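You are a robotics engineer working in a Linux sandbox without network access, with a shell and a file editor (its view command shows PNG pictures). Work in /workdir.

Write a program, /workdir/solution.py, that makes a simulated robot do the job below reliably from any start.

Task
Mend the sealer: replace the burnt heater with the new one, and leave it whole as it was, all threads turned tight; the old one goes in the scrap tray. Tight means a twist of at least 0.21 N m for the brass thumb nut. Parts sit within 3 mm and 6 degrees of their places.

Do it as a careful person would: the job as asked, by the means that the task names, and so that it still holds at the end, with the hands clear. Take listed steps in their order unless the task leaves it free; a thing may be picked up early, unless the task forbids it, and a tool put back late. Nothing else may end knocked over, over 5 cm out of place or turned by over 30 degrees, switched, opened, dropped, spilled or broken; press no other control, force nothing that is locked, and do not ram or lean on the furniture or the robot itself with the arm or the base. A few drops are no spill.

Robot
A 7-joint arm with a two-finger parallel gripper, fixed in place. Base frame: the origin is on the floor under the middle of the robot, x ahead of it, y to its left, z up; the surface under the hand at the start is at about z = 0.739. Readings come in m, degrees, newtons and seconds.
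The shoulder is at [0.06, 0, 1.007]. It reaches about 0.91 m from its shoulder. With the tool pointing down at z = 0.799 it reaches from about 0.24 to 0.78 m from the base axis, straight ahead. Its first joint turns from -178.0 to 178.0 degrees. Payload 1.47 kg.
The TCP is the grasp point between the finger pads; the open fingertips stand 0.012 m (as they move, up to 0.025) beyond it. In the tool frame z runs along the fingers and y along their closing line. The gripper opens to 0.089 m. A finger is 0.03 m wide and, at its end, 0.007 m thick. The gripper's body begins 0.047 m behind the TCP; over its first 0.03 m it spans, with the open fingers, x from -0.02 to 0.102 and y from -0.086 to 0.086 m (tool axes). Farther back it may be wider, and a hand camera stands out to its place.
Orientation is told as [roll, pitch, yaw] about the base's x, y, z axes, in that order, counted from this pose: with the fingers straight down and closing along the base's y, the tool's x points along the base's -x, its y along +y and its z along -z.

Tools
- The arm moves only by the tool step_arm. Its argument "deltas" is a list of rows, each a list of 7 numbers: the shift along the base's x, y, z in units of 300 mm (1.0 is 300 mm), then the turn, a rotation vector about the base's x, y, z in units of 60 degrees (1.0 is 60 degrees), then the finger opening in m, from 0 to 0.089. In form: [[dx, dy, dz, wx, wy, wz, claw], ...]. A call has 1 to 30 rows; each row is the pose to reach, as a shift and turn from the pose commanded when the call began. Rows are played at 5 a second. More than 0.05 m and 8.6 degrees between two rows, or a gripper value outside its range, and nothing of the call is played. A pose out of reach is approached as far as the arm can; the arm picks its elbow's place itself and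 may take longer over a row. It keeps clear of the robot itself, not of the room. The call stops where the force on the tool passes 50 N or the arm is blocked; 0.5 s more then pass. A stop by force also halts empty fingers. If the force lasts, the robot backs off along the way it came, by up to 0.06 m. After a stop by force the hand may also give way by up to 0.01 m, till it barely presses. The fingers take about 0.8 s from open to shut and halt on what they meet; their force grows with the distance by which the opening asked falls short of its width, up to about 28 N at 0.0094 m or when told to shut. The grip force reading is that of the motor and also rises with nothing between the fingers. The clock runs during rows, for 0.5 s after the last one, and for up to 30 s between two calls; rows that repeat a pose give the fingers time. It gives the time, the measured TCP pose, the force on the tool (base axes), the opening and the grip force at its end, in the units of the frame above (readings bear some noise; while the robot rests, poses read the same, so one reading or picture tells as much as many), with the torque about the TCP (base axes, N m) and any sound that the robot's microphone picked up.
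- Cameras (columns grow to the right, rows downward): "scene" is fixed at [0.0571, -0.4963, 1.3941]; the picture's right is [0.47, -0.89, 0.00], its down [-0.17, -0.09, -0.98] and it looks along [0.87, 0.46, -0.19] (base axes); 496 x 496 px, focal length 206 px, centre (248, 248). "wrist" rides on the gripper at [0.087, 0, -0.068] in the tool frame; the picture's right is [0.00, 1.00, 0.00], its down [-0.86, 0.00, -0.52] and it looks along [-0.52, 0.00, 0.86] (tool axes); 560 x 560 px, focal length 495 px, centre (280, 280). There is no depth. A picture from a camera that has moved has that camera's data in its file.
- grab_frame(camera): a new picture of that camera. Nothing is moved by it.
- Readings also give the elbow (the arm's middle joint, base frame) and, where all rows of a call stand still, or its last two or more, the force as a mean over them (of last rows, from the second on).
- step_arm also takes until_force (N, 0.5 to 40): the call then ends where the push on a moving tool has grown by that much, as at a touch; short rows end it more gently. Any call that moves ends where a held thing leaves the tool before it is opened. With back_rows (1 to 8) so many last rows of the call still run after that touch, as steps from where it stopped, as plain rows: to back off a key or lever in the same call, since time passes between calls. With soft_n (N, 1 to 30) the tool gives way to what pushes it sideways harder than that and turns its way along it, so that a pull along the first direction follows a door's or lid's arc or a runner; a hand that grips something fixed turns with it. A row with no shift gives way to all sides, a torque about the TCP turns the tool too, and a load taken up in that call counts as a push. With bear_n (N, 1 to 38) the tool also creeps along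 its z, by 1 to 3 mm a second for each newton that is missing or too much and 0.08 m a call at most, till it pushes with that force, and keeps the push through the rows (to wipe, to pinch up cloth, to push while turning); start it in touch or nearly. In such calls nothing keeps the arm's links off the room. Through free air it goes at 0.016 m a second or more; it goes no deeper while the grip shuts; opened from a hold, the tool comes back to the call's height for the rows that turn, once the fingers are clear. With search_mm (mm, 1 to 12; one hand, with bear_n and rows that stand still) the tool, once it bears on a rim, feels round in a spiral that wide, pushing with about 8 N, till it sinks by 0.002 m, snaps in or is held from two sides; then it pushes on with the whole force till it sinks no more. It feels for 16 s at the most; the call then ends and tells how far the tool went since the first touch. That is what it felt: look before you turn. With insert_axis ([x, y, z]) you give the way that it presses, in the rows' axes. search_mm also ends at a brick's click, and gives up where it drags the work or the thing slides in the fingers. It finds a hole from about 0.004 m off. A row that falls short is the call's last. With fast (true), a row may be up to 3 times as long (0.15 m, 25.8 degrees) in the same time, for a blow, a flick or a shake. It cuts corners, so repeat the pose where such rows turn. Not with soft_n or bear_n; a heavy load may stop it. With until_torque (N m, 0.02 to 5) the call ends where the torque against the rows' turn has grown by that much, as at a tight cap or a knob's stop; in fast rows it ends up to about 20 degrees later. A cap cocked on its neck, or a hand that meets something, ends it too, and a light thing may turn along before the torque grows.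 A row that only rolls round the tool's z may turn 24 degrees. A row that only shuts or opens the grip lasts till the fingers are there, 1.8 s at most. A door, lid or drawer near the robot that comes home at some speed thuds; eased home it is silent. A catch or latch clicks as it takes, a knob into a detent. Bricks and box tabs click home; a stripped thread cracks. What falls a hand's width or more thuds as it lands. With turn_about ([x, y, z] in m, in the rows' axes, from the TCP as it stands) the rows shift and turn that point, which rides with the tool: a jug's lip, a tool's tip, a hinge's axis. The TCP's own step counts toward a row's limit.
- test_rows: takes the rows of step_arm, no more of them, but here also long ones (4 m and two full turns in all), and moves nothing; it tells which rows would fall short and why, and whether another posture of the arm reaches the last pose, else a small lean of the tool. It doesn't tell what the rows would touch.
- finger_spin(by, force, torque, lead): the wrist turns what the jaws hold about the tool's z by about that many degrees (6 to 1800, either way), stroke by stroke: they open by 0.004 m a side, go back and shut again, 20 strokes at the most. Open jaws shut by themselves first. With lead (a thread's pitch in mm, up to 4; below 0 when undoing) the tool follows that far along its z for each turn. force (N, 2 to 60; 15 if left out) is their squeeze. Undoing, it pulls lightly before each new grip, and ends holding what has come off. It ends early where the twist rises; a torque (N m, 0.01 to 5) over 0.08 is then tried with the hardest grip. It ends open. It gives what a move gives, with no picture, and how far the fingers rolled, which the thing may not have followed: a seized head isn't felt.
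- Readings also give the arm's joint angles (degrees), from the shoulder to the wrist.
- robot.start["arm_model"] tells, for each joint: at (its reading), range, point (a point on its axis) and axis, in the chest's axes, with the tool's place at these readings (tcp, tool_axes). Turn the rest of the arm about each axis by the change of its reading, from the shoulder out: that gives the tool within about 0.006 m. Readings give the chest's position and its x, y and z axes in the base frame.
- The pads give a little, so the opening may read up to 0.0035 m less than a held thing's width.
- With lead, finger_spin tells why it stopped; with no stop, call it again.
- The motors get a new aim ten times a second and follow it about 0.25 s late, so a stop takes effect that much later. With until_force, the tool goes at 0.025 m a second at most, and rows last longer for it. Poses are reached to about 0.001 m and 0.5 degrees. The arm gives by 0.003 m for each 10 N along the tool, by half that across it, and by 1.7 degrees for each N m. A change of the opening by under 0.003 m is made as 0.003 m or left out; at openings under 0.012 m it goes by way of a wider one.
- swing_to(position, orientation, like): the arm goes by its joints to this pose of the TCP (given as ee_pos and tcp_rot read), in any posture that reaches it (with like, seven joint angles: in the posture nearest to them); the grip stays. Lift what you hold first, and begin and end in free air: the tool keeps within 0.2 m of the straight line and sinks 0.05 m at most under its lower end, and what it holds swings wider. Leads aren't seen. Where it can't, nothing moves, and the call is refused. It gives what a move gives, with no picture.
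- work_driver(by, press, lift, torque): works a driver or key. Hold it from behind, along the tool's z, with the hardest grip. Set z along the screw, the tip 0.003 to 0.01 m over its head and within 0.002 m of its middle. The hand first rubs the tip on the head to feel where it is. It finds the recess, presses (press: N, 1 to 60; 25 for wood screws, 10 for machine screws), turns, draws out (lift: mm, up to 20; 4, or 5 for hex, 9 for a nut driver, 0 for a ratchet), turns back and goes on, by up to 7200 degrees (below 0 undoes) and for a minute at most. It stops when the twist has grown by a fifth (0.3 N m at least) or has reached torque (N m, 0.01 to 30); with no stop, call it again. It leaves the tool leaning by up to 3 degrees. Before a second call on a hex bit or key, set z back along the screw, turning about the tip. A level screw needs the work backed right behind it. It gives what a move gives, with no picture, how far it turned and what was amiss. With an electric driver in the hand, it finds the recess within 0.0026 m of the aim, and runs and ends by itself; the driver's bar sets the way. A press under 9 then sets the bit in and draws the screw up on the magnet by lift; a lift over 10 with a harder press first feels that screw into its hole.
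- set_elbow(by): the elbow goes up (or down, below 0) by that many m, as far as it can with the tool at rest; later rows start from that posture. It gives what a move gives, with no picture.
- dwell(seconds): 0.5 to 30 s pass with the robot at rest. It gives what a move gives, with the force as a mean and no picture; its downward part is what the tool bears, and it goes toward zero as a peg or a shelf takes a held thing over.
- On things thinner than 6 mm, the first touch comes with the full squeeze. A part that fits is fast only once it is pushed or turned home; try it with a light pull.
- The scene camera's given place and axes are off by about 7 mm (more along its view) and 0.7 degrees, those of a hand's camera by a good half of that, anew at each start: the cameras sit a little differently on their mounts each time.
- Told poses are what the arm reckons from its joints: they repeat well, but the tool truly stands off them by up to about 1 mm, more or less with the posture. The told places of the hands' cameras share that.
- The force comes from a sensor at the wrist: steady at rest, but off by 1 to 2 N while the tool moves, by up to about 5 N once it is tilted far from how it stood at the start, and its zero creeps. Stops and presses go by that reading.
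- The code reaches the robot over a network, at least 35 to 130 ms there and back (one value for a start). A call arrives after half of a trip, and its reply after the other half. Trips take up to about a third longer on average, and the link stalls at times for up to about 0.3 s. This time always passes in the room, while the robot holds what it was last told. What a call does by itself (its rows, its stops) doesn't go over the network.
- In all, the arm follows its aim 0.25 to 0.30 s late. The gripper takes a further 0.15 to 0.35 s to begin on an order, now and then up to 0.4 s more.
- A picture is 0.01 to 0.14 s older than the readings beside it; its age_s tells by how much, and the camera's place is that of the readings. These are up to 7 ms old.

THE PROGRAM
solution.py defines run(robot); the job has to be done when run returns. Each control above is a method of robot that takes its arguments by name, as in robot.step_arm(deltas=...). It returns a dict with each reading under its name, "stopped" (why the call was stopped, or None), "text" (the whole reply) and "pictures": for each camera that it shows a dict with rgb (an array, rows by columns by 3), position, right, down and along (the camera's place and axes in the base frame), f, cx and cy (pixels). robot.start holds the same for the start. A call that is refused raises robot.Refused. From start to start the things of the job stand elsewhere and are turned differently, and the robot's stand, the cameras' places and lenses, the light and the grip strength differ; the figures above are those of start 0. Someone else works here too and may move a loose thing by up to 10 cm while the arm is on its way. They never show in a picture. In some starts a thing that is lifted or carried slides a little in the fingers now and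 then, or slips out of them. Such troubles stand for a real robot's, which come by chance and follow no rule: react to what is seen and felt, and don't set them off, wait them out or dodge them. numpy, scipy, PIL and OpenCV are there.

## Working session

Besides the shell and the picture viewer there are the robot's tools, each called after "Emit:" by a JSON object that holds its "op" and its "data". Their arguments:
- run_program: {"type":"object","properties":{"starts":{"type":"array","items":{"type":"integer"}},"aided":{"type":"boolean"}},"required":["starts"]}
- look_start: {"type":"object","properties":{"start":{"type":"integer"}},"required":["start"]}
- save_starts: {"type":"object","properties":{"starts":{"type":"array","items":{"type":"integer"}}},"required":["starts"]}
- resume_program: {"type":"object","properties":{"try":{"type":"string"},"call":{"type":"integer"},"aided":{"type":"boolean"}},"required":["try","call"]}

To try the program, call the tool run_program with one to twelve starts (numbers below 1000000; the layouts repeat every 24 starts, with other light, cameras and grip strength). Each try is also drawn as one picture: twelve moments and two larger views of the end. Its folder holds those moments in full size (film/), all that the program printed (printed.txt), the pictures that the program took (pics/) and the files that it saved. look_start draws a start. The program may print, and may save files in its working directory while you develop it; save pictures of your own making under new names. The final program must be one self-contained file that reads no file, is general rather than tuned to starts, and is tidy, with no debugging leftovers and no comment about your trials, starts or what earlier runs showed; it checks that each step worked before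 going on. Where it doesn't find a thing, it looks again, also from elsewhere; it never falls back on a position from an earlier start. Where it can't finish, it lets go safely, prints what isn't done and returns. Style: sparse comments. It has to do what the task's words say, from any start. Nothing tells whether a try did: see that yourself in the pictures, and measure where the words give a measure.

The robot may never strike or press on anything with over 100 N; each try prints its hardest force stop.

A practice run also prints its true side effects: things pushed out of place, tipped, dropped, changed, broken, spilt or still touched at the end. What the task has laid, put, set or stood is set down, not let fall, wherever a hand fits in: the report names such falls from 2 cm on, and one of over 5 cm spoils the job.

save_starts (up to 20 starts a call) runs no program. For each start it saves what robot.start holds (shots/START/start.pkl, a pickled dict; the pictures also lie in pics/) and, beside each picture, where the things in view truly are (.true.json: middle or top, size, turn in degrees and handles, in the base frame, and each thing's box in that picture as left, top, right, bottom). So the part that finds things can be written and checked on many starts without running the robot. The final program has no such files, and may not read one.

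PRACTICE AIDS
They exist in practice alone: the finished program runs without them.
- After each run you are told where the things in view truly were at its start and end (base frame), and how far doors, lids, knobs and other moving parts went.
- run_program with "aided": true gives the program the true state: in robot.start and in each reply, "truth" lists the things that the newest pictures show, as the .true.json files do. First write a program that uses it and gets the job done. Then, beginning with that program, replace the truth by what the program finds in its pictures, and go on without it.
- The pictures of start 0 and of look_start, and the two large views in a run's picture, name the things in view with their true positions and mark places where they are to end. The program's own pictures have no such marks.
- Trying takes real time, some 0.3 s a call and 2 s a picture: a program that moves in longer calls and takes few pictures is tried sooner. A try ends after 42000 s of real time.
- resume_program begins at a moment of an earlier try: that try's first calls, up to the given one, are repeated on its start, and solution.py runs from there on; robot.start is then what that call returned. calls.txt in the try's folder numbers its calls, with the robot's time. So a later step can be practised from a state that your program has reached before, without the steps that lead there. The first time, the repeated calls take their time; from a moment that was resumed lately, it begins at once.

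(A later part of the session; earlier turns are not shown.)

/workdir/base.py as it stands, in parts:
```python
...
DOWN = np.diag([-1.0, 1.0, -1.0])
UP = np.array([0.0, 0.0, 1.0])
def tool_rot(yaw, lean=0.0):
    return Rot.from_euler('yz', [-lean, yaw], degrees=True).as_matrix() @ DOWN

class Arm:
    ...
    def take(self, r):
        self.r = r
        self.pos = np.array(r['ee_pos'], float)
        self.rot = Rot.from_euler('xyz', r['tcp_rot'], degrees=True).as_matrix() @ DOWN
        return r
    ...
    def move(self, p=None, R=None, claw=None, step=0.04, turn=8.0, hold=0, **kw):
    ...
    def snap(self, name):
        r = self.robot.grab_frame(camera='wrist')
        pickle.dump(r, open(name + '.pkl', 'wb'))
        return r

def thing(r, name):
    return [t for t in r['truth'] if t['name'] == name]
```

Emit:
{"op": "run_program", "data": {"starts": [0], "aided": true}}

```text
start 0: the program ran to its end; ended at 16 s after 19 calls; force stops 0; side effects: none; picture: runs/004_start0/film.png
truly, at the start (base frame, m): insulating washer middle [0.682, -0.063, 0.784], turned -77.0 degrees; insulating washer middle [0.698, -0.13, 0.784], turned -77.0 degrees; heater middle [0.714, 0.131, 0.75], turned -47.0 degrees; heater middle [0.698, -0.13, 0.8], turned -77.0 degrees; knurled fin wheel middle [0.682, -0.063, 0.824], turned -77.0 degrees; knurled fin wheel middle [0.698, -0.13, 0.824], turned -77.0 degrees; bronze wheel collar middle [0.682, -0.063, 0.844], turned -77.0 degrees; bearing bridge middle [0.69, -0.096, 0.856], turned -77.0 degrees; brass thumb nut middle [0.667, 0.001, 0.868], turned -77.0 degrees; brass thumb nut middle [0.713, -0.194, 0.868], turned -77.0 degrees; burnt heater middle [0.682, -0.063, 0.8], turned -77.0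 degrees; scrap tray top [0.793, 0.298, 0.743], turned -77.0 degrees
truly, at the end (base frame, m): insulating washer middle [0.682, -0.063, 0.784], turned -77.0 degrees; insulating washer middle [0.698, -0.13, 0.784], turned -77.0 degrees; heater middle [0.698, -0.13, 0.8], turned -77.0 degrees; knurled fin wheel middle [0.682, -0.063, 0.824], turned -77.0 degrees; knurled fin wheel middle [0.698, -0.13, 0.824], turned -77.0 degrees; bronze wheel collar middle [0.682, -0.063, 0.844], turned -77.0 degrees; bronze wheel collar middle [0.698, -0.13, 0.844], turned -77.0 degrees; bearing bridge middle [0.69, -0.096, 0.856], turned -77.0 degrees; brass thumb nut middle [0.667, 0.001, 0.868], turned -77.0 degrees; brass thumb nut middle [0.713, -0.194, 0.868], turned -77.0 degrees; burnt heater middle [0.682, -0.063, 0.8], turned -77.0 degrees; leaflet middle [0.972, -0.121, 0.871], turned -92.0 degrees; scrap tray middle [0.793, 0.298, 0.754], turned -77.0 degrees
ion: [-0.0001, -0.0001, 1.0071]
chest axes: [[1.0, 0.0, 0.0], [0.0, 1.0, 0.0], [0.0, 0.0, 1.0]]
taken
would fall short: row 1 (row 1: joint 7 at its end (1 is at the shoulder); short by 0.119 m and 0.0 degrees; no clear posture reaches the last pose from here)
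{'stopped': None, 'text': 'every row is in reach', 'every row is in reach': '', 'truth': [{'name': 'insulating washer', 'centre': [0.682, -0.063, 0.784], 'size': [0.057, 0.057, 0.01], 'yaw': -77.0, 'tilt': 0, 'foot_top_z': [0.779, 0.789]}, {'name': 'insulating washer', 'centre': [0.698, -0.13, 0.784], 'size': [0.057, 0.057, 0.01], 'yaw': -77.0, 'tilt': 0, 'foot_top_z': [0.779, 0.789]}, {'name': 'heater', 'centre': [0.714, 0.131, 0.75], 'size': [0.055, 0.055, 0.022], 'yaw': -47.0, 'tilt': 0, 'foot_top_z': [0.739, 0.761]}, {'name': 'heater', 'centre': [0.698, -0.13, 0.8], 'size': [0.055, 0.055, 0.022], 'yaw': -77.0, 'tilt': 0, 'foot_top_z': [0.789, 0.811]}, {'name': 'knurled fin wheel', 'centre': [0.682, -0.063, 0.824], 'size': [0.068, 0.068, 0.027], 'yaw': -77.0, 'tilt': 0, 'foot_top_z': [0.811, 0.838]}, {'name': 'knurled fin wheel', 'centre': [0.698, -0.13, 0.824], 'size': [0.068, 0.068, 0.027], 'yaw': -77.0, 'tilt': 0, 'foot_top_z': [0.811, 0.838]}, {'name': 'bronze wheel collar', 'centre': [0.682, -0.063, 0.844], 'size': [0.032, 0.032, 0.012], 'yaw': -77.0, 'tilt': 0, 'foot_top_z': [0.838, 0.85]}, {'name': 'bronze wheel collar', 'centre': [0.698, -0.13, 0.844], 'size': [0.032, 0.032, 0.012], 'yaw': -77.0, 'tilt': 0, 'foot_top_z': [0.838, 0.85]}, {'name': 'bearing bridge', 'centre': [0.69, -0.096, 0.856], 'size': [0.228, 0.028, 0.01], 'yaw': -77.0, 'tilt': 0, 'foot_top_z': [0.851, 0.861]}, {'name': 'brass thumb nut', 'centre': [0.667, 0.001, 0.868], 'size': [0.03, 0.03, 0.015], 'yaw': -77.0, 'tilt': 0, 'foot_top_z': [0.861, 0.876]}, {'name': 'brass thumb nut', 'centre': [0.713, -0.194, 0.868], 'size': [0.03, 0.03, 0.015], 'yaw': -77.0, 'tilt': 0, 'foot_top_z': [0.861, 0.876]}, {'name': 'burnt heater', 'centre': [0.682, -0.063, 0.8], 'size': [0.055, 0.055, 0.022], 'yaw':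 -77.0, 'tilt': 0, 'foot_top_z': [0.789, 0.811]}, {'name': 'scrap tray', 'top': [0.793, 0.298, 0.743], 'size': [0.108, 0.088], 'yaw': -77.0}, {'name': 'leaflet', 'centre': [0.972, -0.121, 0.871], 'size': [0.42, 0.193, 0.265], 'yaw': -92.0, 'tilt': 0, 'foot_top_z': [0.739, 1.004]}, {'name': 'scrap tray', 'centre': [0.793, 0.298, 0.754], 'size': [0.12, 0.1, 0.03], 'yaw': -77.0, 'tilt': 0, 'foot_top_z': [0.739, 0.769]}], 'pictures': {}}
```

```bash
cd /workdir/runs/004_start0; ls -R . | head -60; cut -c1-300 printed.txt | grep -v chest| head -120; cat calls.txt | cut -c1-200
```

```text
.:
a0.pkl
a1.pkl
a2.pkl
a3.pkl
a4.pkl
a5.pkl
a6.pkl
a7.pkl
calls.txt
film
film.png
pics
printed.txt
solution.py

./film:
00_0s.png
01_0s.png
02_6s.png
03_6s.png
04_6s.png
05_6s.png
06_12s.png
07_12s.png
08_12s.png
09_12s.png
10_16s.png
11_16s.png

./pics:
000_scene.json
000_scene.png
000_wrist.json
000_wrist.png
002_wrist.json
002_wrist.png
005_wrist.json
005_wrist.png
007_wrist.json
007_wrist.png
009_wrist.json
009_wrist.png
011_wrist.json
011_wrist.png
014_wrist.json
014_wrist.png
017_wrist.json
017_wrist.png
019_wrist.json
019_wrist.png
[{'name': 'insulating washer', 'centre': [0.682, -0.063, 0.784], 'size': [0.057, 0.057, 0.01], 'yaw': -77.0, 'tilt': 0, 'foot_top_z': [0.779, 0.789]}, {'name': 'insulating washer', 'centre': [0.698, -0.13, 0.784], 'size': [0.057, 0.057, 0.01], 'yaw': -77.0, 'tilt': 0, 'foot_top_z': [0.779, 0.789]}, 
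time_s: 3.4
ee_pos: [0.5925, -0.1176, 1.0758]
tcp_rot: [0.1, -20.0, 12.8]
wrist_force: [0.0, 0.1, 0.1]
torque: [0.0, -0.01, 0.01]
finger_gap: 0.0887
grip_force: 0.0
joint angles: [87.3, -47.3, -74.6, 103.3, -46.8, 72.0, -175.2]
elbow: [0.101, -0.2081, 1.2161]
joints allow a turn about the tool's z of: [360.0, -10.0]
time_s: 5.6
ee_pos: [0.6544, -0.0332, 1.0064]
tcp_rot: [0.1, -24.9, 13.1]
wrist_force: [0.1, 0.2, 0.0]
torque: [-0.03, 0.02, 0.0]
finger_gap: 0.0887
grip_force: 0.0
joint angles: [102.7, -46.8, -88.1, 107.0, -54.5, 55.7, -164.0]
elbow: [0.1581, -0.1959, 1.209]
joints allow a turn about the tool's z of: [360.0, -10.0]
time_s: 7.1
ee_pos: [0.6866, -0.1687, 1.0058]
tcp_rot: [0.3, -25.0, 13.2]
wrist_force: [0.4, 0.3, 0.0]
torque: [-0.02, 0.01, 0.01]
finger_gap: 0.0887
grip_force: 0.1
joint angles: [104.5, -67.7, -82.2, 89.9, -69.1, 72.3, -175.7]
elbow: [0.1771, -0.2471, 1.125]
joints allow a turn about the tool's z of: [360.0, 0.0]
time_s: 8.7
ee_pos: [0.6119, -0.1147, 0.9365]
tcp_rot: [0.0, -0.1, 13.0]
wrist_force: [-0.2, 0.0, 0.0]
torque: [0.0, -0.04, 0.01]
finger_gap: 0.0887
grip_force: 0.1
joint angles: [110.9, -61.6, -88.8, 92.6, -61.6, 89.7, -169.2]
elbow: [0.2011, -0.2211, 1.147]
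joints allow a turn about the tool's z of: [360.0, -10.0]
time_s: 10.1
ee_pos: [0.5338, -0.1319, 0.8562]
tcp_rot: [-0.4, -30.1, 13.2]
wrist_force: [0.4, -0.1, -0.1]
torque: [0.03, 0.02, 0.01]
finger_gap: 0.0887
grip_force: 0.1
joint angles: [71.8, -77.3, -89.0, 136.6, -90.2, 52.7, -161.3]
elbow: [0.021, -0.2879, 1.072]
joints allow a turn about the tool's z of: [330.0, -10.0]
time_s: 11.5
ee_pos: [0.6004, -0.0655, 0.8762]
tcp_rot: [0.0, -39.8, 13.0]
wrist_force: [0.0, 0.2, 0.0]
torque: [-0.01, -0.01, -0.02]
finger_gap: 0.0887
grip_force: 0.1
joint angles: [85.0, -79.6, -90.7, 131.8, -103.0, 47.0, -147.4]
elbow: [0.087, -0.2917, 1.0589]
joints allow a turn about the tool's z of: [330.0, -30.0]
time_s: 14.9
ee_pos: [0.6672, 0.0023, 0.9156]
tcp_rot: [-0.1, 0.1, 13.0]
wrist_force: [0.1, 0.4, 0.2]
torque: [-0.03, 0.01, 0.0]
finger_gap: 0.0887
grip_force: 0.0
joint angles: [131.9, -64.3, -94.5, 81.5, -64.0, 89.8, -160.7]
elbow: [0.2769, -0.1629, 1.1299]
joints allow a turn about the tool's z of: [360.0, -10.0]
time_s: 16.2
ee_pos: [0.6897, -0.0965, 0.9155]
tcp_rot: [0.1, 0.1, 13.1]
wrist_force: [-0.1, 0.3, 0.0]
torque: [-0.03, -0.01, 0.0]
finger_gap: 0.0887
grip_force: 0.1
joint angles: [130.0, -66.2, -96.7, 71.1, -65.3, 91.8, -173.0]
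elbow: [0.2738, -0.174, 1.1202]
joints allow a turn about the tool's z of: [360.0, 0.0]
taken
would fall short: row 1 (row 1: joint 7 at its end (1 is at the shoulder); short by 0.119 m and 0.0 degrees; no clear posture reaches the last pose from here)
{'stopped': None, 'text': 'every row is in reach', 'every row is in reach': '', 'truth': [{'name': 'insulating washer', 'centre': [0.682, -0.063, 0.784], 'size': [0.057, 0.057, 0.01], 'yaw': -77.0, 'tilt': 0, 'foot_top_z': [0.779, 0.789]}, {'name': 'insulating washer', 'centre': [0.698, -0.13, 0.784
1 3.4 s step_arm
2 3.4 s grab_frame
3 5.6 s step_arm
4 5.7 s grab_frame
5 7.1 s step_arm
6 7.1 s grab_frame
7 8.7 s step_arm
8 8.7 s grab_frame
9 10.1 s step_arm
10 10.2 s grab_frame
11 11.5 s step_arm
12 11.6 s grab_frame
13 13.4 s step_arm
14 14.9 s step_arm
15 14.9 s grab_frame
16 16.2 s step_arm
17 16.2 s grab_frame
18 16.3 s test_rows
19 16.4 s test_rows
```

```bash
cd /workdir; cat > mont.py <<'E'
import sys
from PIL import Image
def mont(files,out,cols=2,scale=1.0,rot=True):
    ims=[Image.open(f).convert('RGB') for f in files]
    w,h=int(ims[0].width*scale),int(ims[0].height*scale)
    W=Image.new('RGB',(w*cols,h*((len(ims)+cols-1)//cols)))
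    for i,m in enumerate(ims):
        if rot: m=m.rotate(180)
        W.paste(m.resize((w,h),Image.LANCZOS),((i%cols)*w,(i//cols)*h))
    W.save(out)
if __name__=='__main__':
    mont(sys.argv[4:],sys.argv[1],int(sys.argv[2]),float(sys.argv[3]))
E
P=runs/004_start0/pics; python3 mont.py pics/m1.png 2 1.5 $P/002_wrist.png $P/005_wrist.png $P/007_wrist.png $P/009_wrist.png;  python3 mont.py pics/m2.png 2 1.5 $P/011_wrist.png $P/014_wrist.png $P/017_wrist.png $P/019_wrist.png
```

```text
(no output)
```

View /workdir/pics/m1.png

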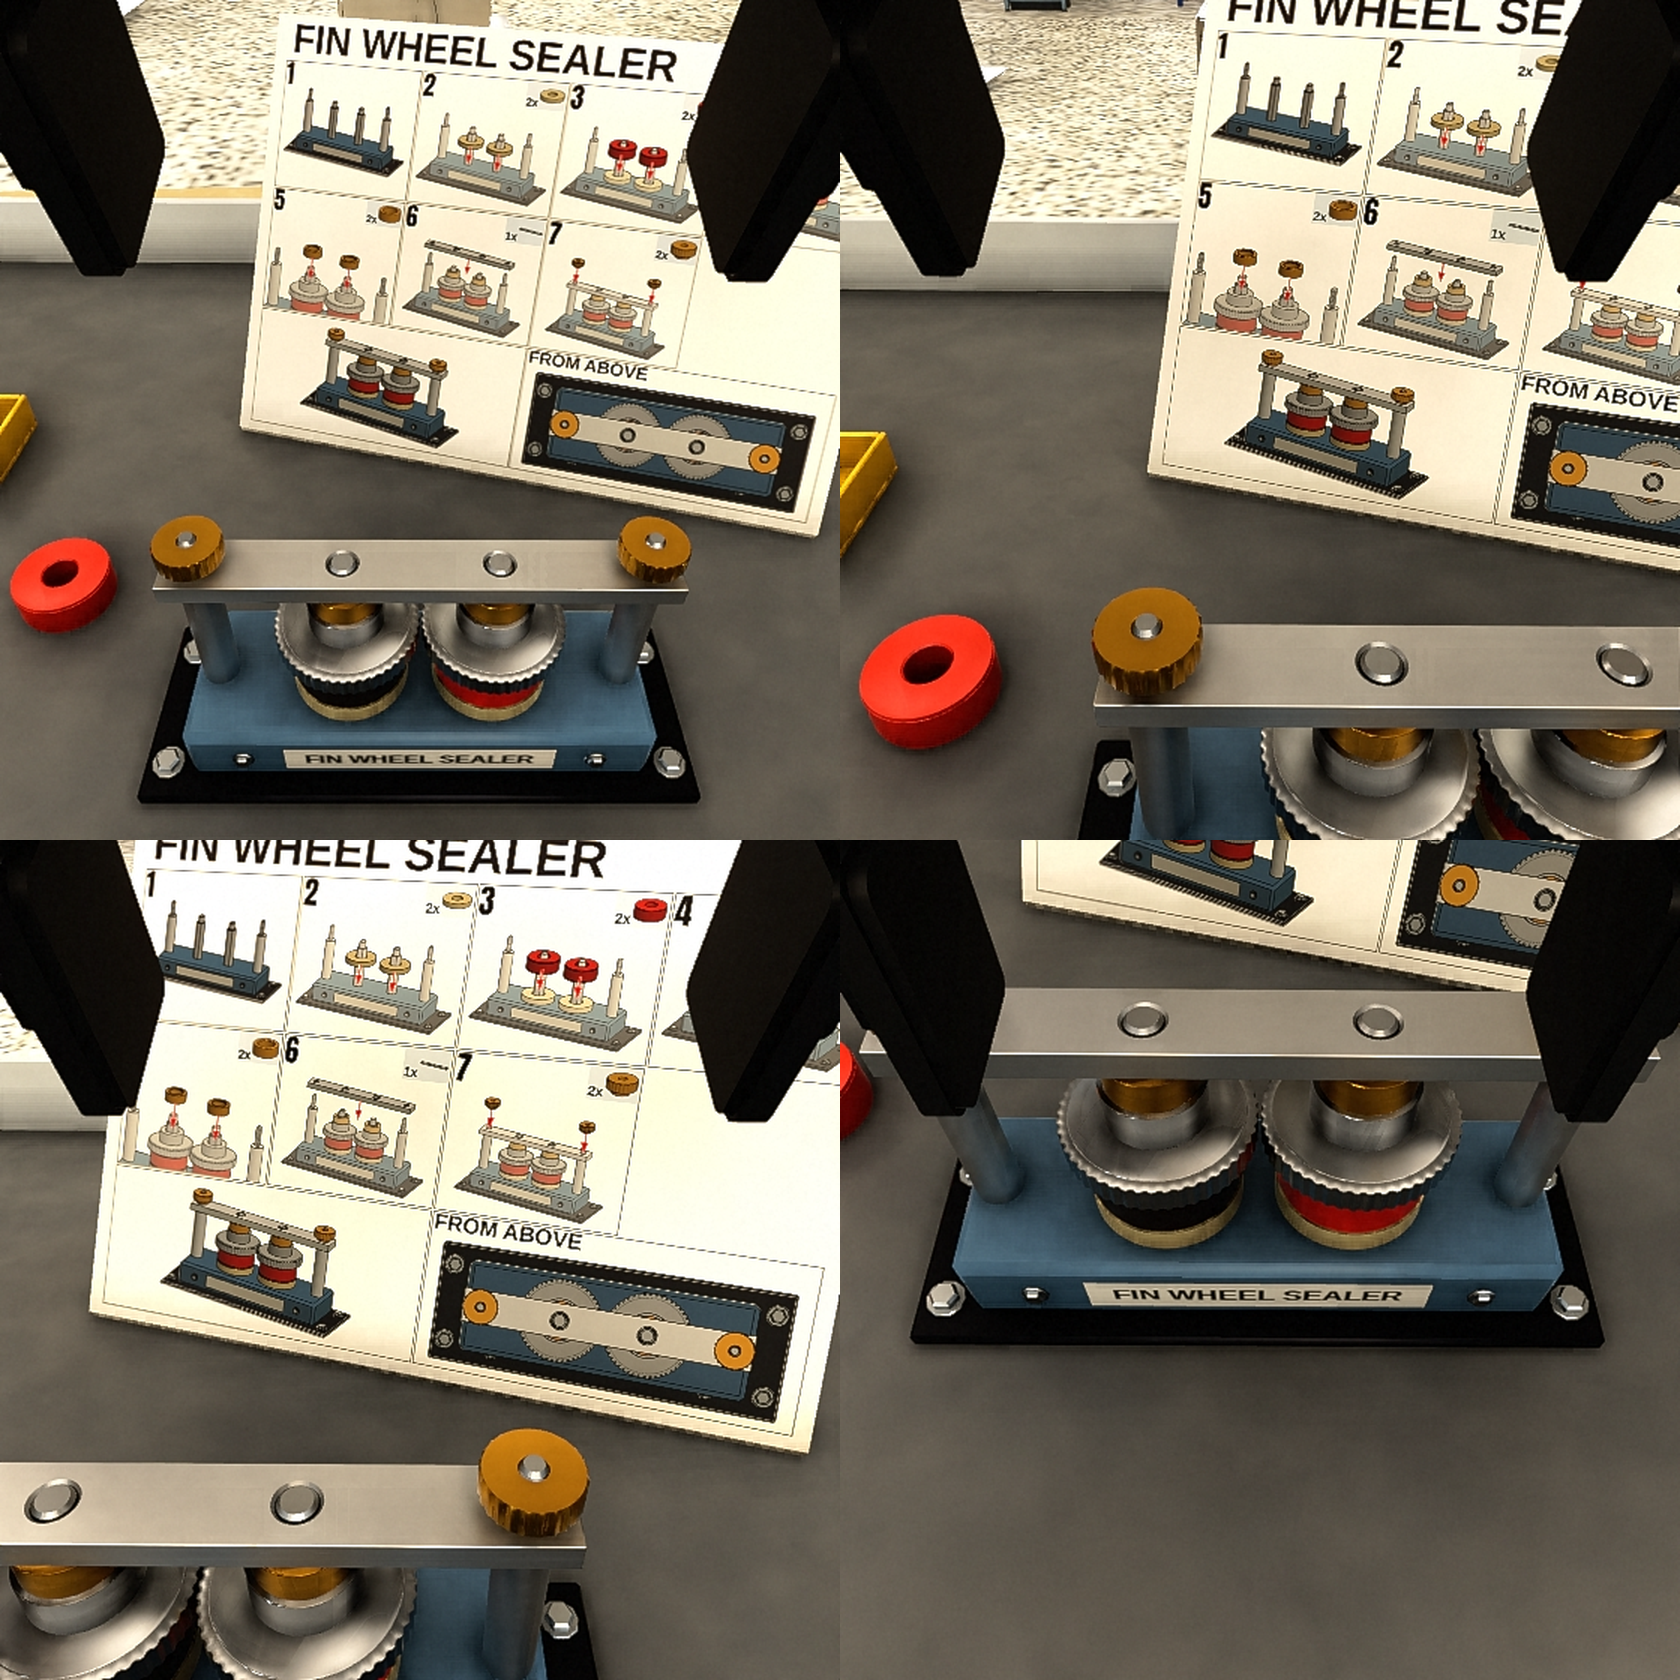

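View /workdir/pics/m2.png

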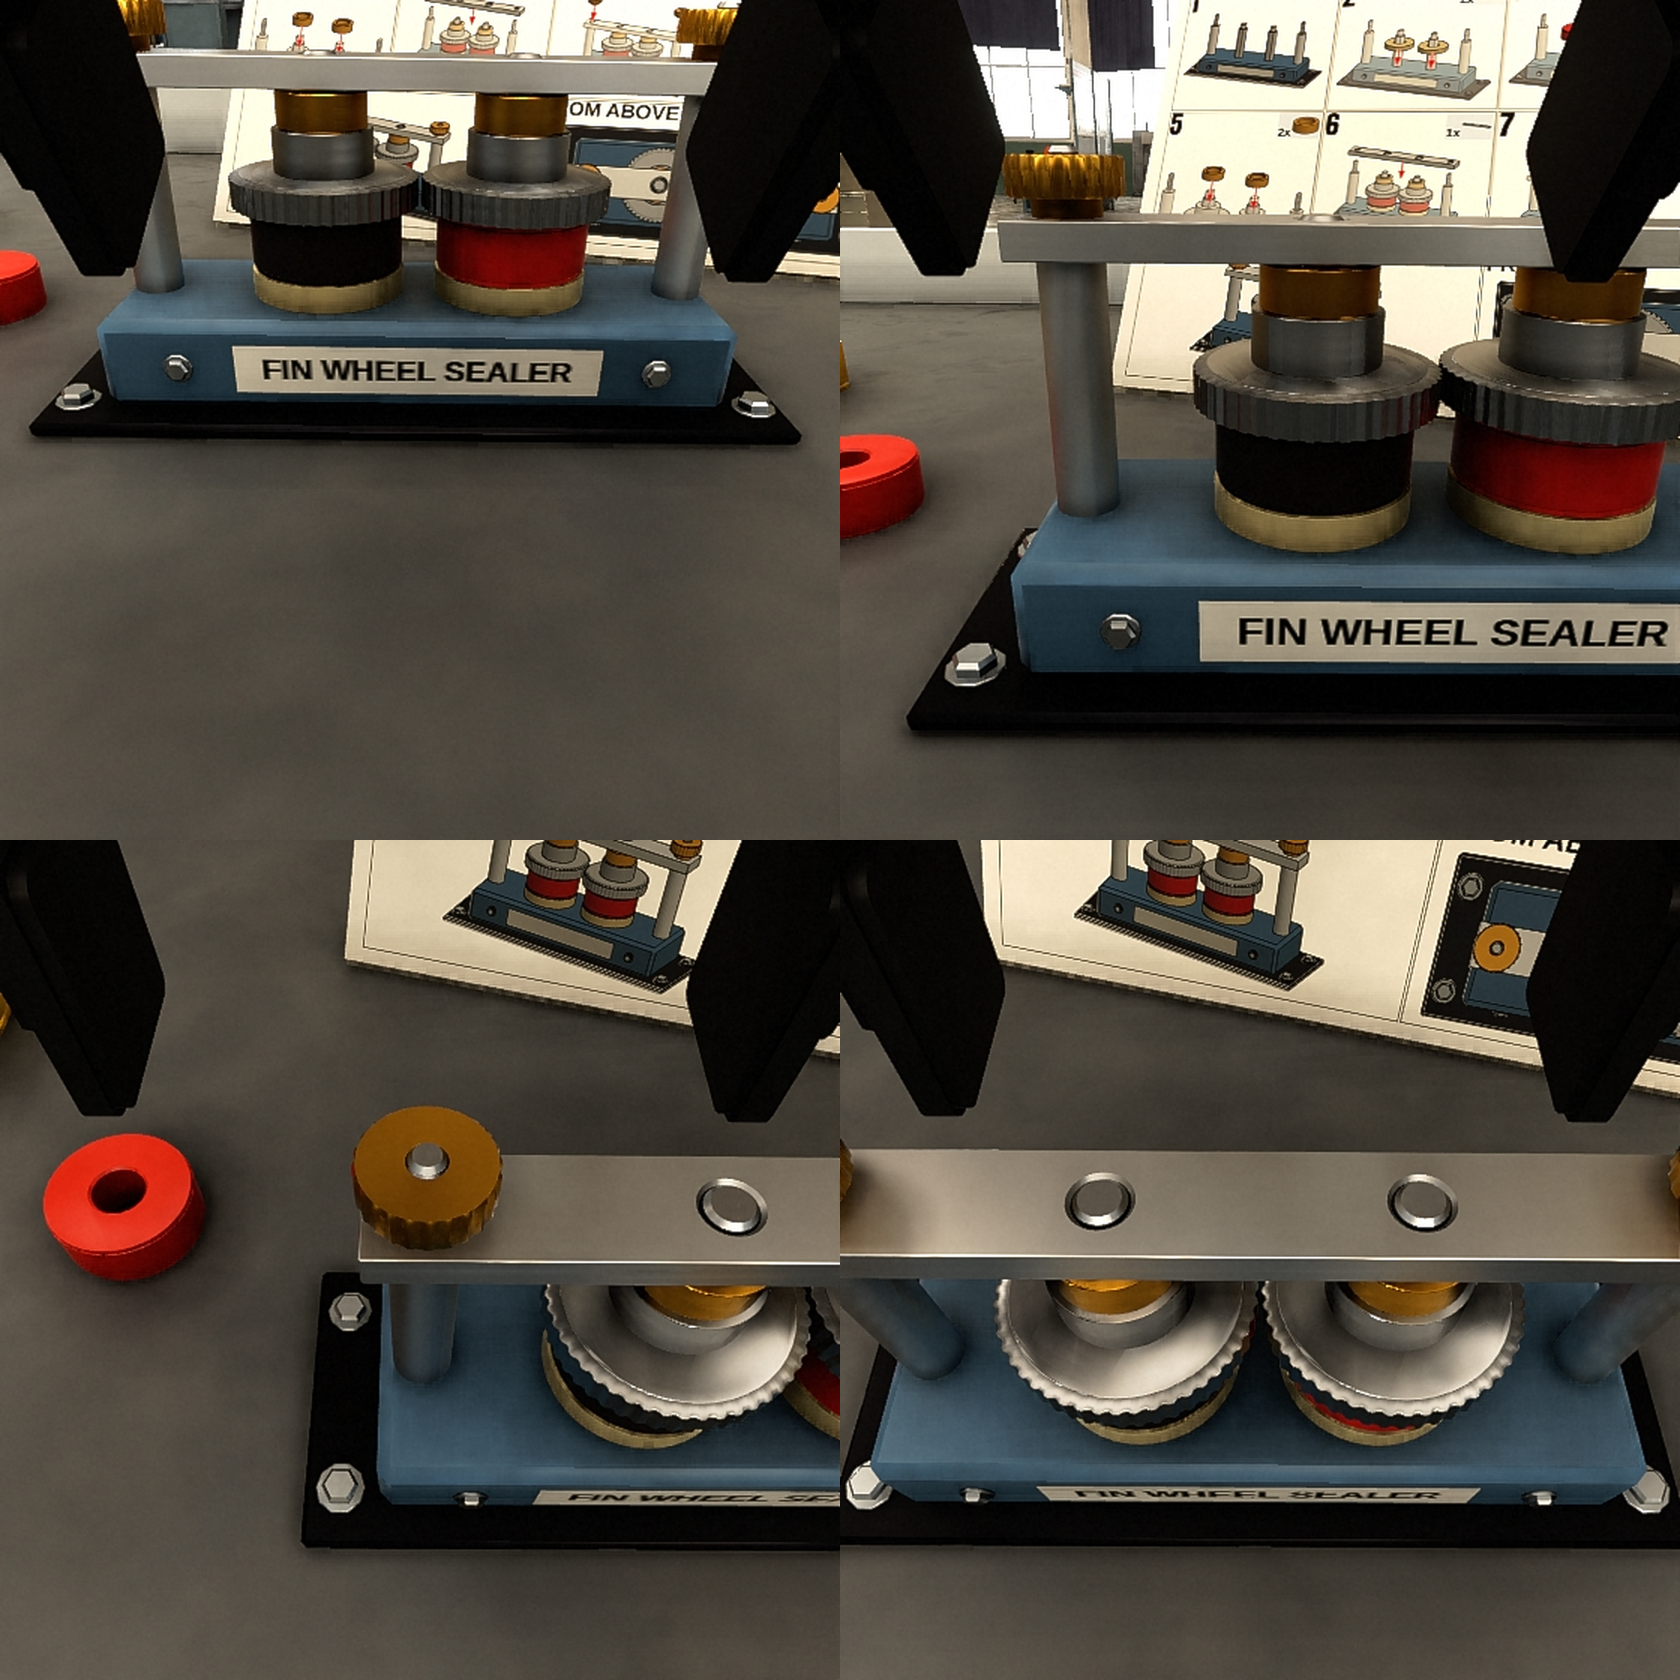

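View /workdir/runs/004_start0/film.png

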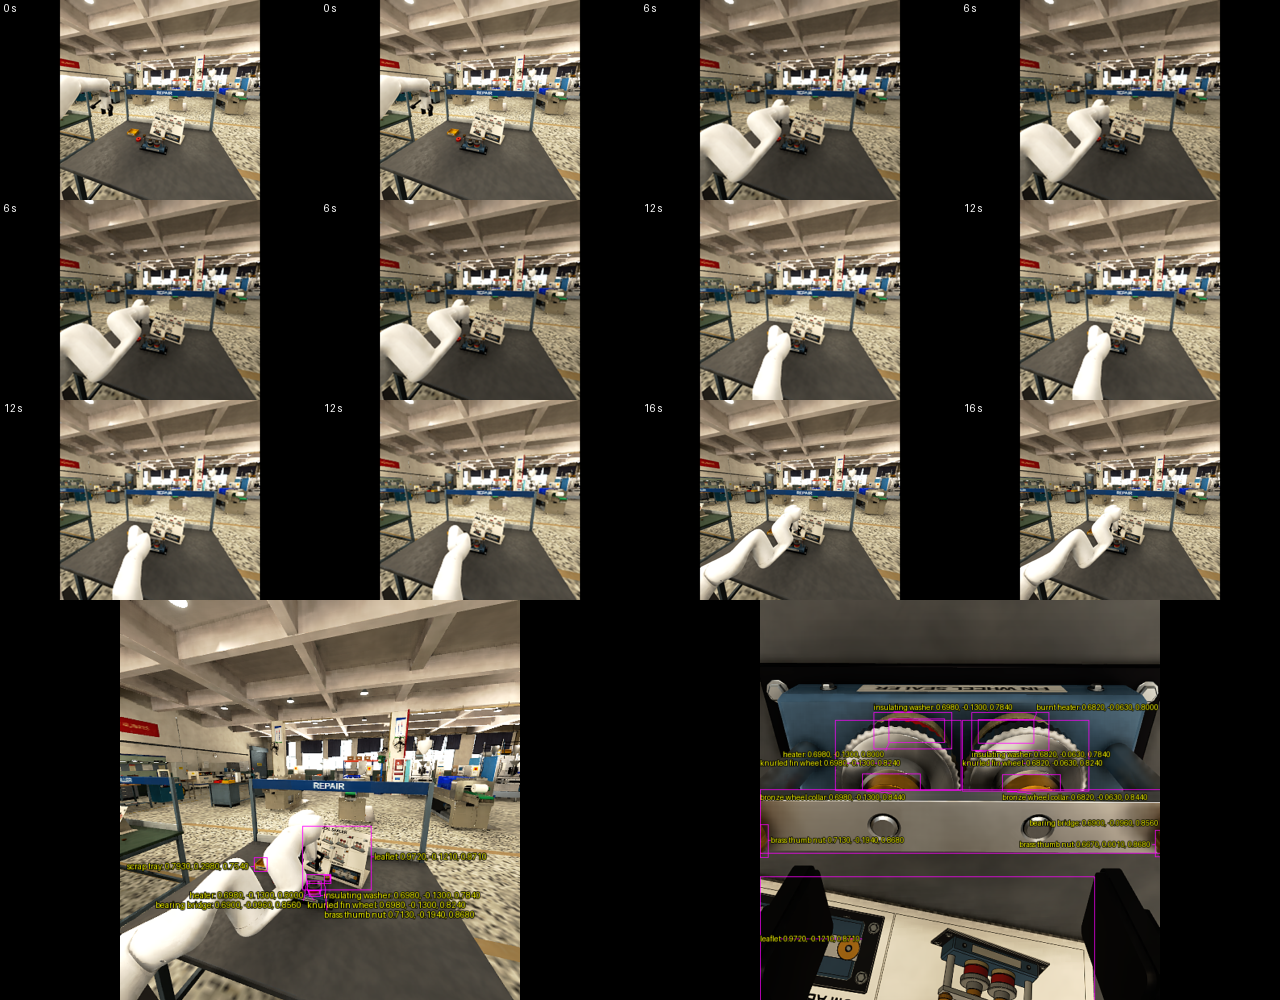

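```bash
cd /workdir; cat >> base.py <<'E'

def tip(gap):
    return 0.012 + np.sqrt(0.055**2 - (0.0355 - (0.089 - gap) / 2)**2) - 0.042

def show(tag, r, names=()):
    lines = [l for l in r['text'].split('\n') if not l.startswith(('chest', 'elbow'))]
    print(tag, '|', ' ; '.join(lines), '| stopped:', r['stopped'])
    for t in r.get('truth', []):
        if t['name'] in names:
            print('      ', t['name'], t.get('centre'), t.get('yaw'), t.get('tilt'), t.get('foot_top_z'))

def rpy(R):
    return [float(v) for v in Rot.from_matrix(R @ DOWN).as_euler('xyz', degrees=True)]

def sync(a, r):
    a.take(r); a.p, a.R = a.pos.copy(), a.rot.copy()
    return r
E
cat base.py > solution.py; cat >> solution.py <<'E'
def run(robot):
    a = Arm(robot)
    b = thing(robot.start, 'bearing bridge')[0]
    c = np.array([0.690,-0.0965,0.739]); yaw = b['yaw'] + 90
    n = np.array([np.cos(np.radians(yaw)), np.sin(np.radians(yaw)), 0]); u = np.cross(UP, n)
    R = tool_rot(yaw+90)
    p = c - 0.1*n + UP*0.3
    r = sync(a, robot.swing_to(position=list(p), orientation=rpy(R), like=[-10,10,0,80,0,80,70])); show('swing', r)
    N=('brass thumb nut',)
    nut = c + 0.1*u
    r = a.move(nut + UP*0.19, R, claw=0.05); show('above', r); a.snap('b0')
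    r = a.move(nut + UP*(0.1245+tip(0.03)), R, step=0.01); show('at', r); a.snap('b1')
    r = a.move(claw=0.0); show('grip', r); r=a.snap('b2'); show('snap', r, N)
    for k in range(8):
        r = sync(a, robot.finger_spin(by=-360, force=15, torque=0.6, lead=-1.25)); show('spin', r)
        r2=a.snap(f'b3{k}'); show('snap', r2, N)
        if r['finger_gap'] < 0.031: break
    print({k:v for k,v in r.items() if k not in ('truth','pictures')})
E
```

```text
(no output)
```

Emit:
{"op": "run_program", "data": {"starts": [0], "aided": true}}

```text
start 0: the program ran to its end; ended at 272 s after 23 calls; force stops 0; side effects: fin nut0 is still touched; picture: runs/005_start0/film.png
truly, at the start (base frame, m): insulating washer middle [0.682, -0.063, 0.784], turned -77.0 degrees; insulating washer middle [0.698, -0.13, 0.784], turned -77.0 degrees; heater middle [0.714, 0.131, 0.75], turned -47.0 degrees; heater middle [0.698, -0.13, 0.8], turned -77.0 degrees; knurled fin wheel middle [0.682, -0.063, 0.824], turned -77.0 degrees; knurled fin wheel middle [0.698, -0.13, 0.824], turned -77.0 degrees; bronze wheel collar middle [0.682, -0.063, 0.844], turned -77.0 degrees; bearing bridge middle [0.69, -0.096, 0.856], turned -77.0 degrees; brass thumb nut middle [0.667, 0.001, 0.868], turned -77.0 degrees; brass thumb nut middle [0.713, -0.194, 0.868], turned -77.0 degrees; burnt heater middle [0.682, -0.063, 0.8], turned -77.0 degrees; scrap tray top [0.793, 0.298, 0.743], turned -77.0 degrees
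truly, at the end (base frame, m): insulating washer middle [0.682, -0.063, 0.784], turned -77.0 degrees; insulating washer middle [0.698, -0.13, 0.784], turned -77.0 degrees; heater middle [0.714, 0.131, 0.75], turned -47.0 degrees; heater middle [0.698, -0.13, 0.8], turned -77.0 degrees; knurled fin wheel middle [0.682, -0.063, 0.824], turned -77.0 degrees; knurled fin wheel middle [0.698, -0.13, 0.824], turned -77.0 degrees; bronze wheel collar middle [0.682, -0.063, 0.844], turned -77.0 degrees; bearing bridge middle [0.69, -0.096, 0.856], turned -77.0 degrees; brass thumb nut middle [0.667, 0.001, 0.882], turned -163.0 degrees; brass thumb nut middle [0.713, -0.194, 0.868], turned -77.0 degrees; burnt heater middle [0.682, -0.063, 0.8], turned -77.0 degrees; scrap tray top [0.793, 0.298, 0.743], turned -77.0 degrees; leaflet middle [0.972, -0.121, 0.871], turned -92.0 degrees; scrap tray middle [0.793, 0.298, 0.754], turned -77.0 degrees
949] ; tcp_rot: [2.0, -1.2, -77.5] ; wrist_force: [0.3, 0.1, -0.1] ; mean force: [0.37, 0.15, -0.1] ; torque: [-0.03, 0.05, 0.0] ; finger_gap: 0.0449 ; grip_force: 0.1 ; joint angles: [-13.4, 29.3, 17.2, 91.1, -10.7, 58.9, -95.6] ; fingers rolled: -360.0 ; strokes: 3 | stopped: None
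snap | taken | stopped: None
       brass thumb nut [0.667, 0.001, 0.876] -78.0 0 [0.868, 0.883]
       brass thumb nut [0.713, -0.194, 0.868] -77.0 0 [0.861, 0.876]
spin | time_s: 249.2 ; ee_pos: [0.6665, 0.0031, 0.8948] ; tcp_rot: [1.9, -0.7, -77.8] ; wrist_force: [0.1, 0.0, 0.0] ; mean force: [0.17, 0.05, -0.07] ; torque: [0.0, 0.02, 0.0] ; finger_gap: 0.0449 ; grip_force: 0.0 ; joint angles: [-13.3, 29.4, 17.0, 91.0, -10.0, 59.1, -95.8] ; fingers rolled: -360.0 ; strokes: 3 | stopped: None
snap | taken | stopped: None
       brass thumb nut [0.667, 0.001, 0.876] -175.0 0 [0.868, 0.883]
       brass thumb nut [0.713, -0.194, 0.868] -77.0 0 [0.861, 0.876]
spin | time_s: 271.8 ; ee_pos: [0.6676, 0.0018, 0.9009] ; tcp_rot: [-0.4, -1.7, 1.7] ; wrist_force: [0.2, 0.0, -0.7] ; torque: [-0.01, 0.03, 0.01] ; finger_gap: 0.0287 ; grip_force: 28.1 ; joint angles: [-23.7, 31.9, 30.6, 89.3, -18.2, 61.9, -170.4] ; fingers rolled: -260.0 ; strokes: 2 ; stopped: it has come off its thread and is still held | stopped: it has come off its thread and is still held
snap | taken | stopped: None
       brass thumb nut [0.667, 0.001, 0.882] -163.0 0 [0.874, 0.889]
       brass thumb nut [0.713, -0.194, 0.868] -77.0 0 [0.861, 0.876]
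{'stopped': 'it has come off its thread and is still held', 'text': 'time_s: 271.8\nee_pos: [0.6676, 0.0018, 0.9009]\ntcp_rot: [-0.4, -1.7, 1.7]\nwrist_force: [0.2, 0.0, -0.7]\ntorque: [-0.01, 0.03, 0.01]\nfinger_gap: 0.0287\ngrip_force: 28.1\njoint angles: [-23.7, 31.9, 30.6, 89.3, -18.2, 61.9, -170.4]\nelbow: [0.2481, -0.0531, 1.2319]\nchest position: [-0.0001, -0.0001, 1.0071]\nchest axes: [[1.0, 0.0, 0.0], [0.0, 1.0, 0.0], [0.0, 0.0, 1.0]]\nfingers rolled: -260.0\nstrokes: 2\nstopped: it has come off its thread and is still held', 'time_s': 271.8, 'ee_pos': [0.6676, 0.0018, 0.9009], 'tcp_rot': [-0.4, -1.7, 1.7], 'wrist_force': [0.2, 0.0, -0.7], 'torque': [-0.01, 0.03, 0.01], 'finger_gap': 0.0287, 'grip_force': 28.1, 'joint angles': [-23.7, 31.9, 30.6, 89.3, -18.2, 61.9, -170.4], 'elbow': [0.2481, -0.0531, 1.2319], 'chest position': [-0.0001, -0.0001, 1.0071], 'chest axes': [[1.0, 0.0, 0.0], [0.0, 1.0, 0.0], [0.0, 0.0, 1.0]], 'fingers rolled': -260.0, 'strokes': 2}
```

```bash
cd /workdir/runs/005_start0; grep -v "0.713, -0.194" printed.txt | head -n -1 | sed 's/wrist_force/F/; s/mean force[^;]*;//; s/finger_gap/gap/;s/joint angles/q/' | grep -v '^snap'| cut -c1-330; cd ../..; P=runs/005_start0/pics; ls $P | grep png; python3 mont.py pics/m1.png 3 0.8 $(ls $P/*wrist.png | sed -n '2p;4p;$p')
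```

```text
swing | time_s: 5.0 ; ee_pos: [0.5924, -0.119, 1.0388] ; tcp_rot: [0.0, -0.1, 103.0] ; F: [0.1, 0.2, 0.0] ; torque: [-0.02, 0.01, 0.01] ; gap: 0.0887 ; grip_force: 0.0 ; q: [-8.7, 13.4, -4.5, 88.5, 1.2, 78.3, 63.6] | stopped: None
above | time_s: 6.6 ; ee_pos: [0.6684, 0.0015, 0.9295] ; tcp_rot: [0.1, 0.0, 103.0] ; F: [0.3, 0.0, 0.4] ; torque: [-0.01, 0.03, -0.01] ; gap: 0.05 ; grip_force: 0.1 ; q: [-1.7, 28.8, 2.4, 84.2, -1.3, 67.2, 77.9] ; joints allow a turn about the tool's z of: [110.0, -270.0] | stopped: None
at | time_s: 8.2 ; ee_pos: [0.6676, 0.0012, 0.8879] ; tcp_rot: [0.1, -0.1, 103.1] ; F: [0.1, 0.0, 0.1] ; torque: [-0.01, 0.02, 0.01] ; gap: 0.05 ; grip_force: 0.1 ; q: [-1.6, 30.7, 2.2, 88.2, -1.2, 61.2, 77.7] ; joints allow a turn about the tool's z of: [110.0, -280.0] | stopped: None
grip | time_s: 10.2 ; ee_pos: [0.6675, 0.0012, 0.8883] ; tcp_rot: [0.1, -0.1, 103.0] ; F: [0.4, 0.0, 0.1] ;  torque: [-0.05, 0.25, 0.0] ; gap: 0.0299 ; grip_force: 28.1 ; q: [-1.7, 30.6, 2.2, 88.2, -1.2, 61.3, 77.7] ; joints allow a turn about the tool's z of: [110.0, -280.0] | stopped: None
       brass thumb nut [0.667, 0.001, 0.868] -77.0 0 [0.861, 0.876]
spin | time_s: 35.4 ; ee_pos: [0.6674, 0.0013, 0.8894] ; tcp_rot: [-0.6, -0.3, -76.9] ; F: [0.0, -0.1, -0.1] ;  torque: [0.01, 0.0, 0.01] ; gap: 0.0449 ; grip_force: 0.1 ; q: [-20.7, 33.7, 27.4, 87.1, -17.0, 63.8, -92.8] ; fingers rolled: -360.0 ; strokes: 3 | stopped: None
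       brass thumb nut [0.667, 0.001, 0.869] -77.0 0 [0.862, 0.877]
spin | time_s: 70.5 ; ee_pos: [0.6673, 0.0012, 0.8903] ; tcp_rot: [-0.4, -0.7, -76.9] ; F: [0.0, 0.1, -0.1] ;  torque: [-0.02, 0.0, 0.0] ; gap: 0.0449 ; grip_force: 0.0 ; q: [-17.1, 32.5, 22.6, 87.6, -14.2, 62.9, -94.2] ; fingers rolled: -360.0 ; strokes: 3 | stopped: None
       brass thumb nut [0.667, 0.001, 0.871] -78.0 0 [0.863, 0.878]
spin | time_s: 106.6 ; ee_pos: [0.6673, 0.0016, 0.8914] ; tcp_rot: [0.1, -1.2, -77.3] ; F: [-0.1, 0.1, -0.2] ;  torque: [-0.03, -0.02, -0.01] ; gap: 0.0449 ; grip_force: 0.1 ; q: [-15.0, 31.5, 19.8, 88.4, -12.8, 61.9, -94.6] ; fingers rolled: -360.0 ; strokes: 3 | stopped: None
       brass thumb nut [0.667, 0.001, 0.872] -78.0 0 [0.864, 0.879]
spin | time_s: 141.6 ; ee_pos: [0.6671, 0.0014, 0.8926] ; tcp_rot: [0.6, -1.3, -77.1] ; F: [0.3, 0.1, 0.2] ;  torque: [-0.03, 0.05, -0.01] ; gap: 0.0449 ; grip_force: 0.1 ; q: [-14.0, 30.7, 18.3, 89.3, -12.0, 61.0, -95.2] ; fingers rolled: -360.0 ; strokes: 3 | stopped: None
       brass thumb nut [0.667, 0.001, 0.873] -78.0 0 [0.866, 0.881]
spin | time_s: 177.3 ; ee_pos: [0.6667, 0.0018, 0.8935] ; tcp_rot: [1.3, -1.3, -77.4] ; F: [0.2, 0.3, -0.2] ;  torque: [-0.05, 0.03, -0.01] ; gap: 0.0449 ; grip_force: 0.1 ; q: [-13.6, 30.0, 17.6, 90.3, -11.3, 59.8, -95.4] ; fingers rolled: -360.0 ; strokes: 3 | stopped: None
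       brass thumb nut [0.667, 0.001, 0.874] -78.0 0 [0.867, 0.882]
spin | time_s: 212.2 ; ee_pos: [0.6665, 0.0014, 0.8949] ; tcp_rot: [2.0, -1.2, -77.5] ; F: [0.3, 0.1, -0.1] ;  torque: [-0.03, 0.05, 0.0] ; gap: 0.0449 ; grip_force: 0.1 ; q: [-13.4, 29.3, 17.2, 91.1, -10.7, 58.9, -95.6] ; fingers rolled: -360.0 ; strokes: 3 | stopped: None
       brass thumb nut [0.667, 0.001, 0.876] -78.0 0 [0.868, 0.883]
spin | time_s: 249.2 ; ee_pos: [0.6665, 0.0031, 0.8948] ; tcp_rot: [1.9, -0.7, -77.8] ; F: [0.1, 0.0, 0.0] ;  torque: [0.0, 0.02, 0.0] ; gap: 0.0449 ; grip_force: 0.0 ; q: [-13.3, 29.4, 17.0, 91.0, -10.0, 59.1, -95.8] ; fingers rolled: -360.0 ; strokes: 3 | stopped: None
       brass thumb nut [0.667, 0.001, 0.876] -175.0 0 [0.868, 0.883]
spin | time_s: 271.8 ; ee_pos: [0.6676, 0.0018, 0.9009] ; tcp_rot: [-0.4, -1.7, 1.7] ; F: [0.2, 0.0, -0.7] ; torque: [-0.01, 0.03, 0.01] ; gap: 0.0287 ; grip_force: 28.1 ; q: [-23.7, 31.9, 30.6, 89.3, -18.2, 61.9, -170.4] ; fingers rolled: -260.0 ; strokes: 2 ; stopped: it has come off its thread and is still held | stopped: it 
       brass thumb nut [0.667, 0.001, 0.882] -163.0 0 [0.874, 0.889]
000_scene.png
000_wrist.png
004_wrist.png
006_wrist.png
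008_wrist.png
011_wrist.png
014_wrist.png
017_wrist.png
020_wrist.png
023_wrist.png
026_wrist.png
029_wrist.png
032_wrist.png
```

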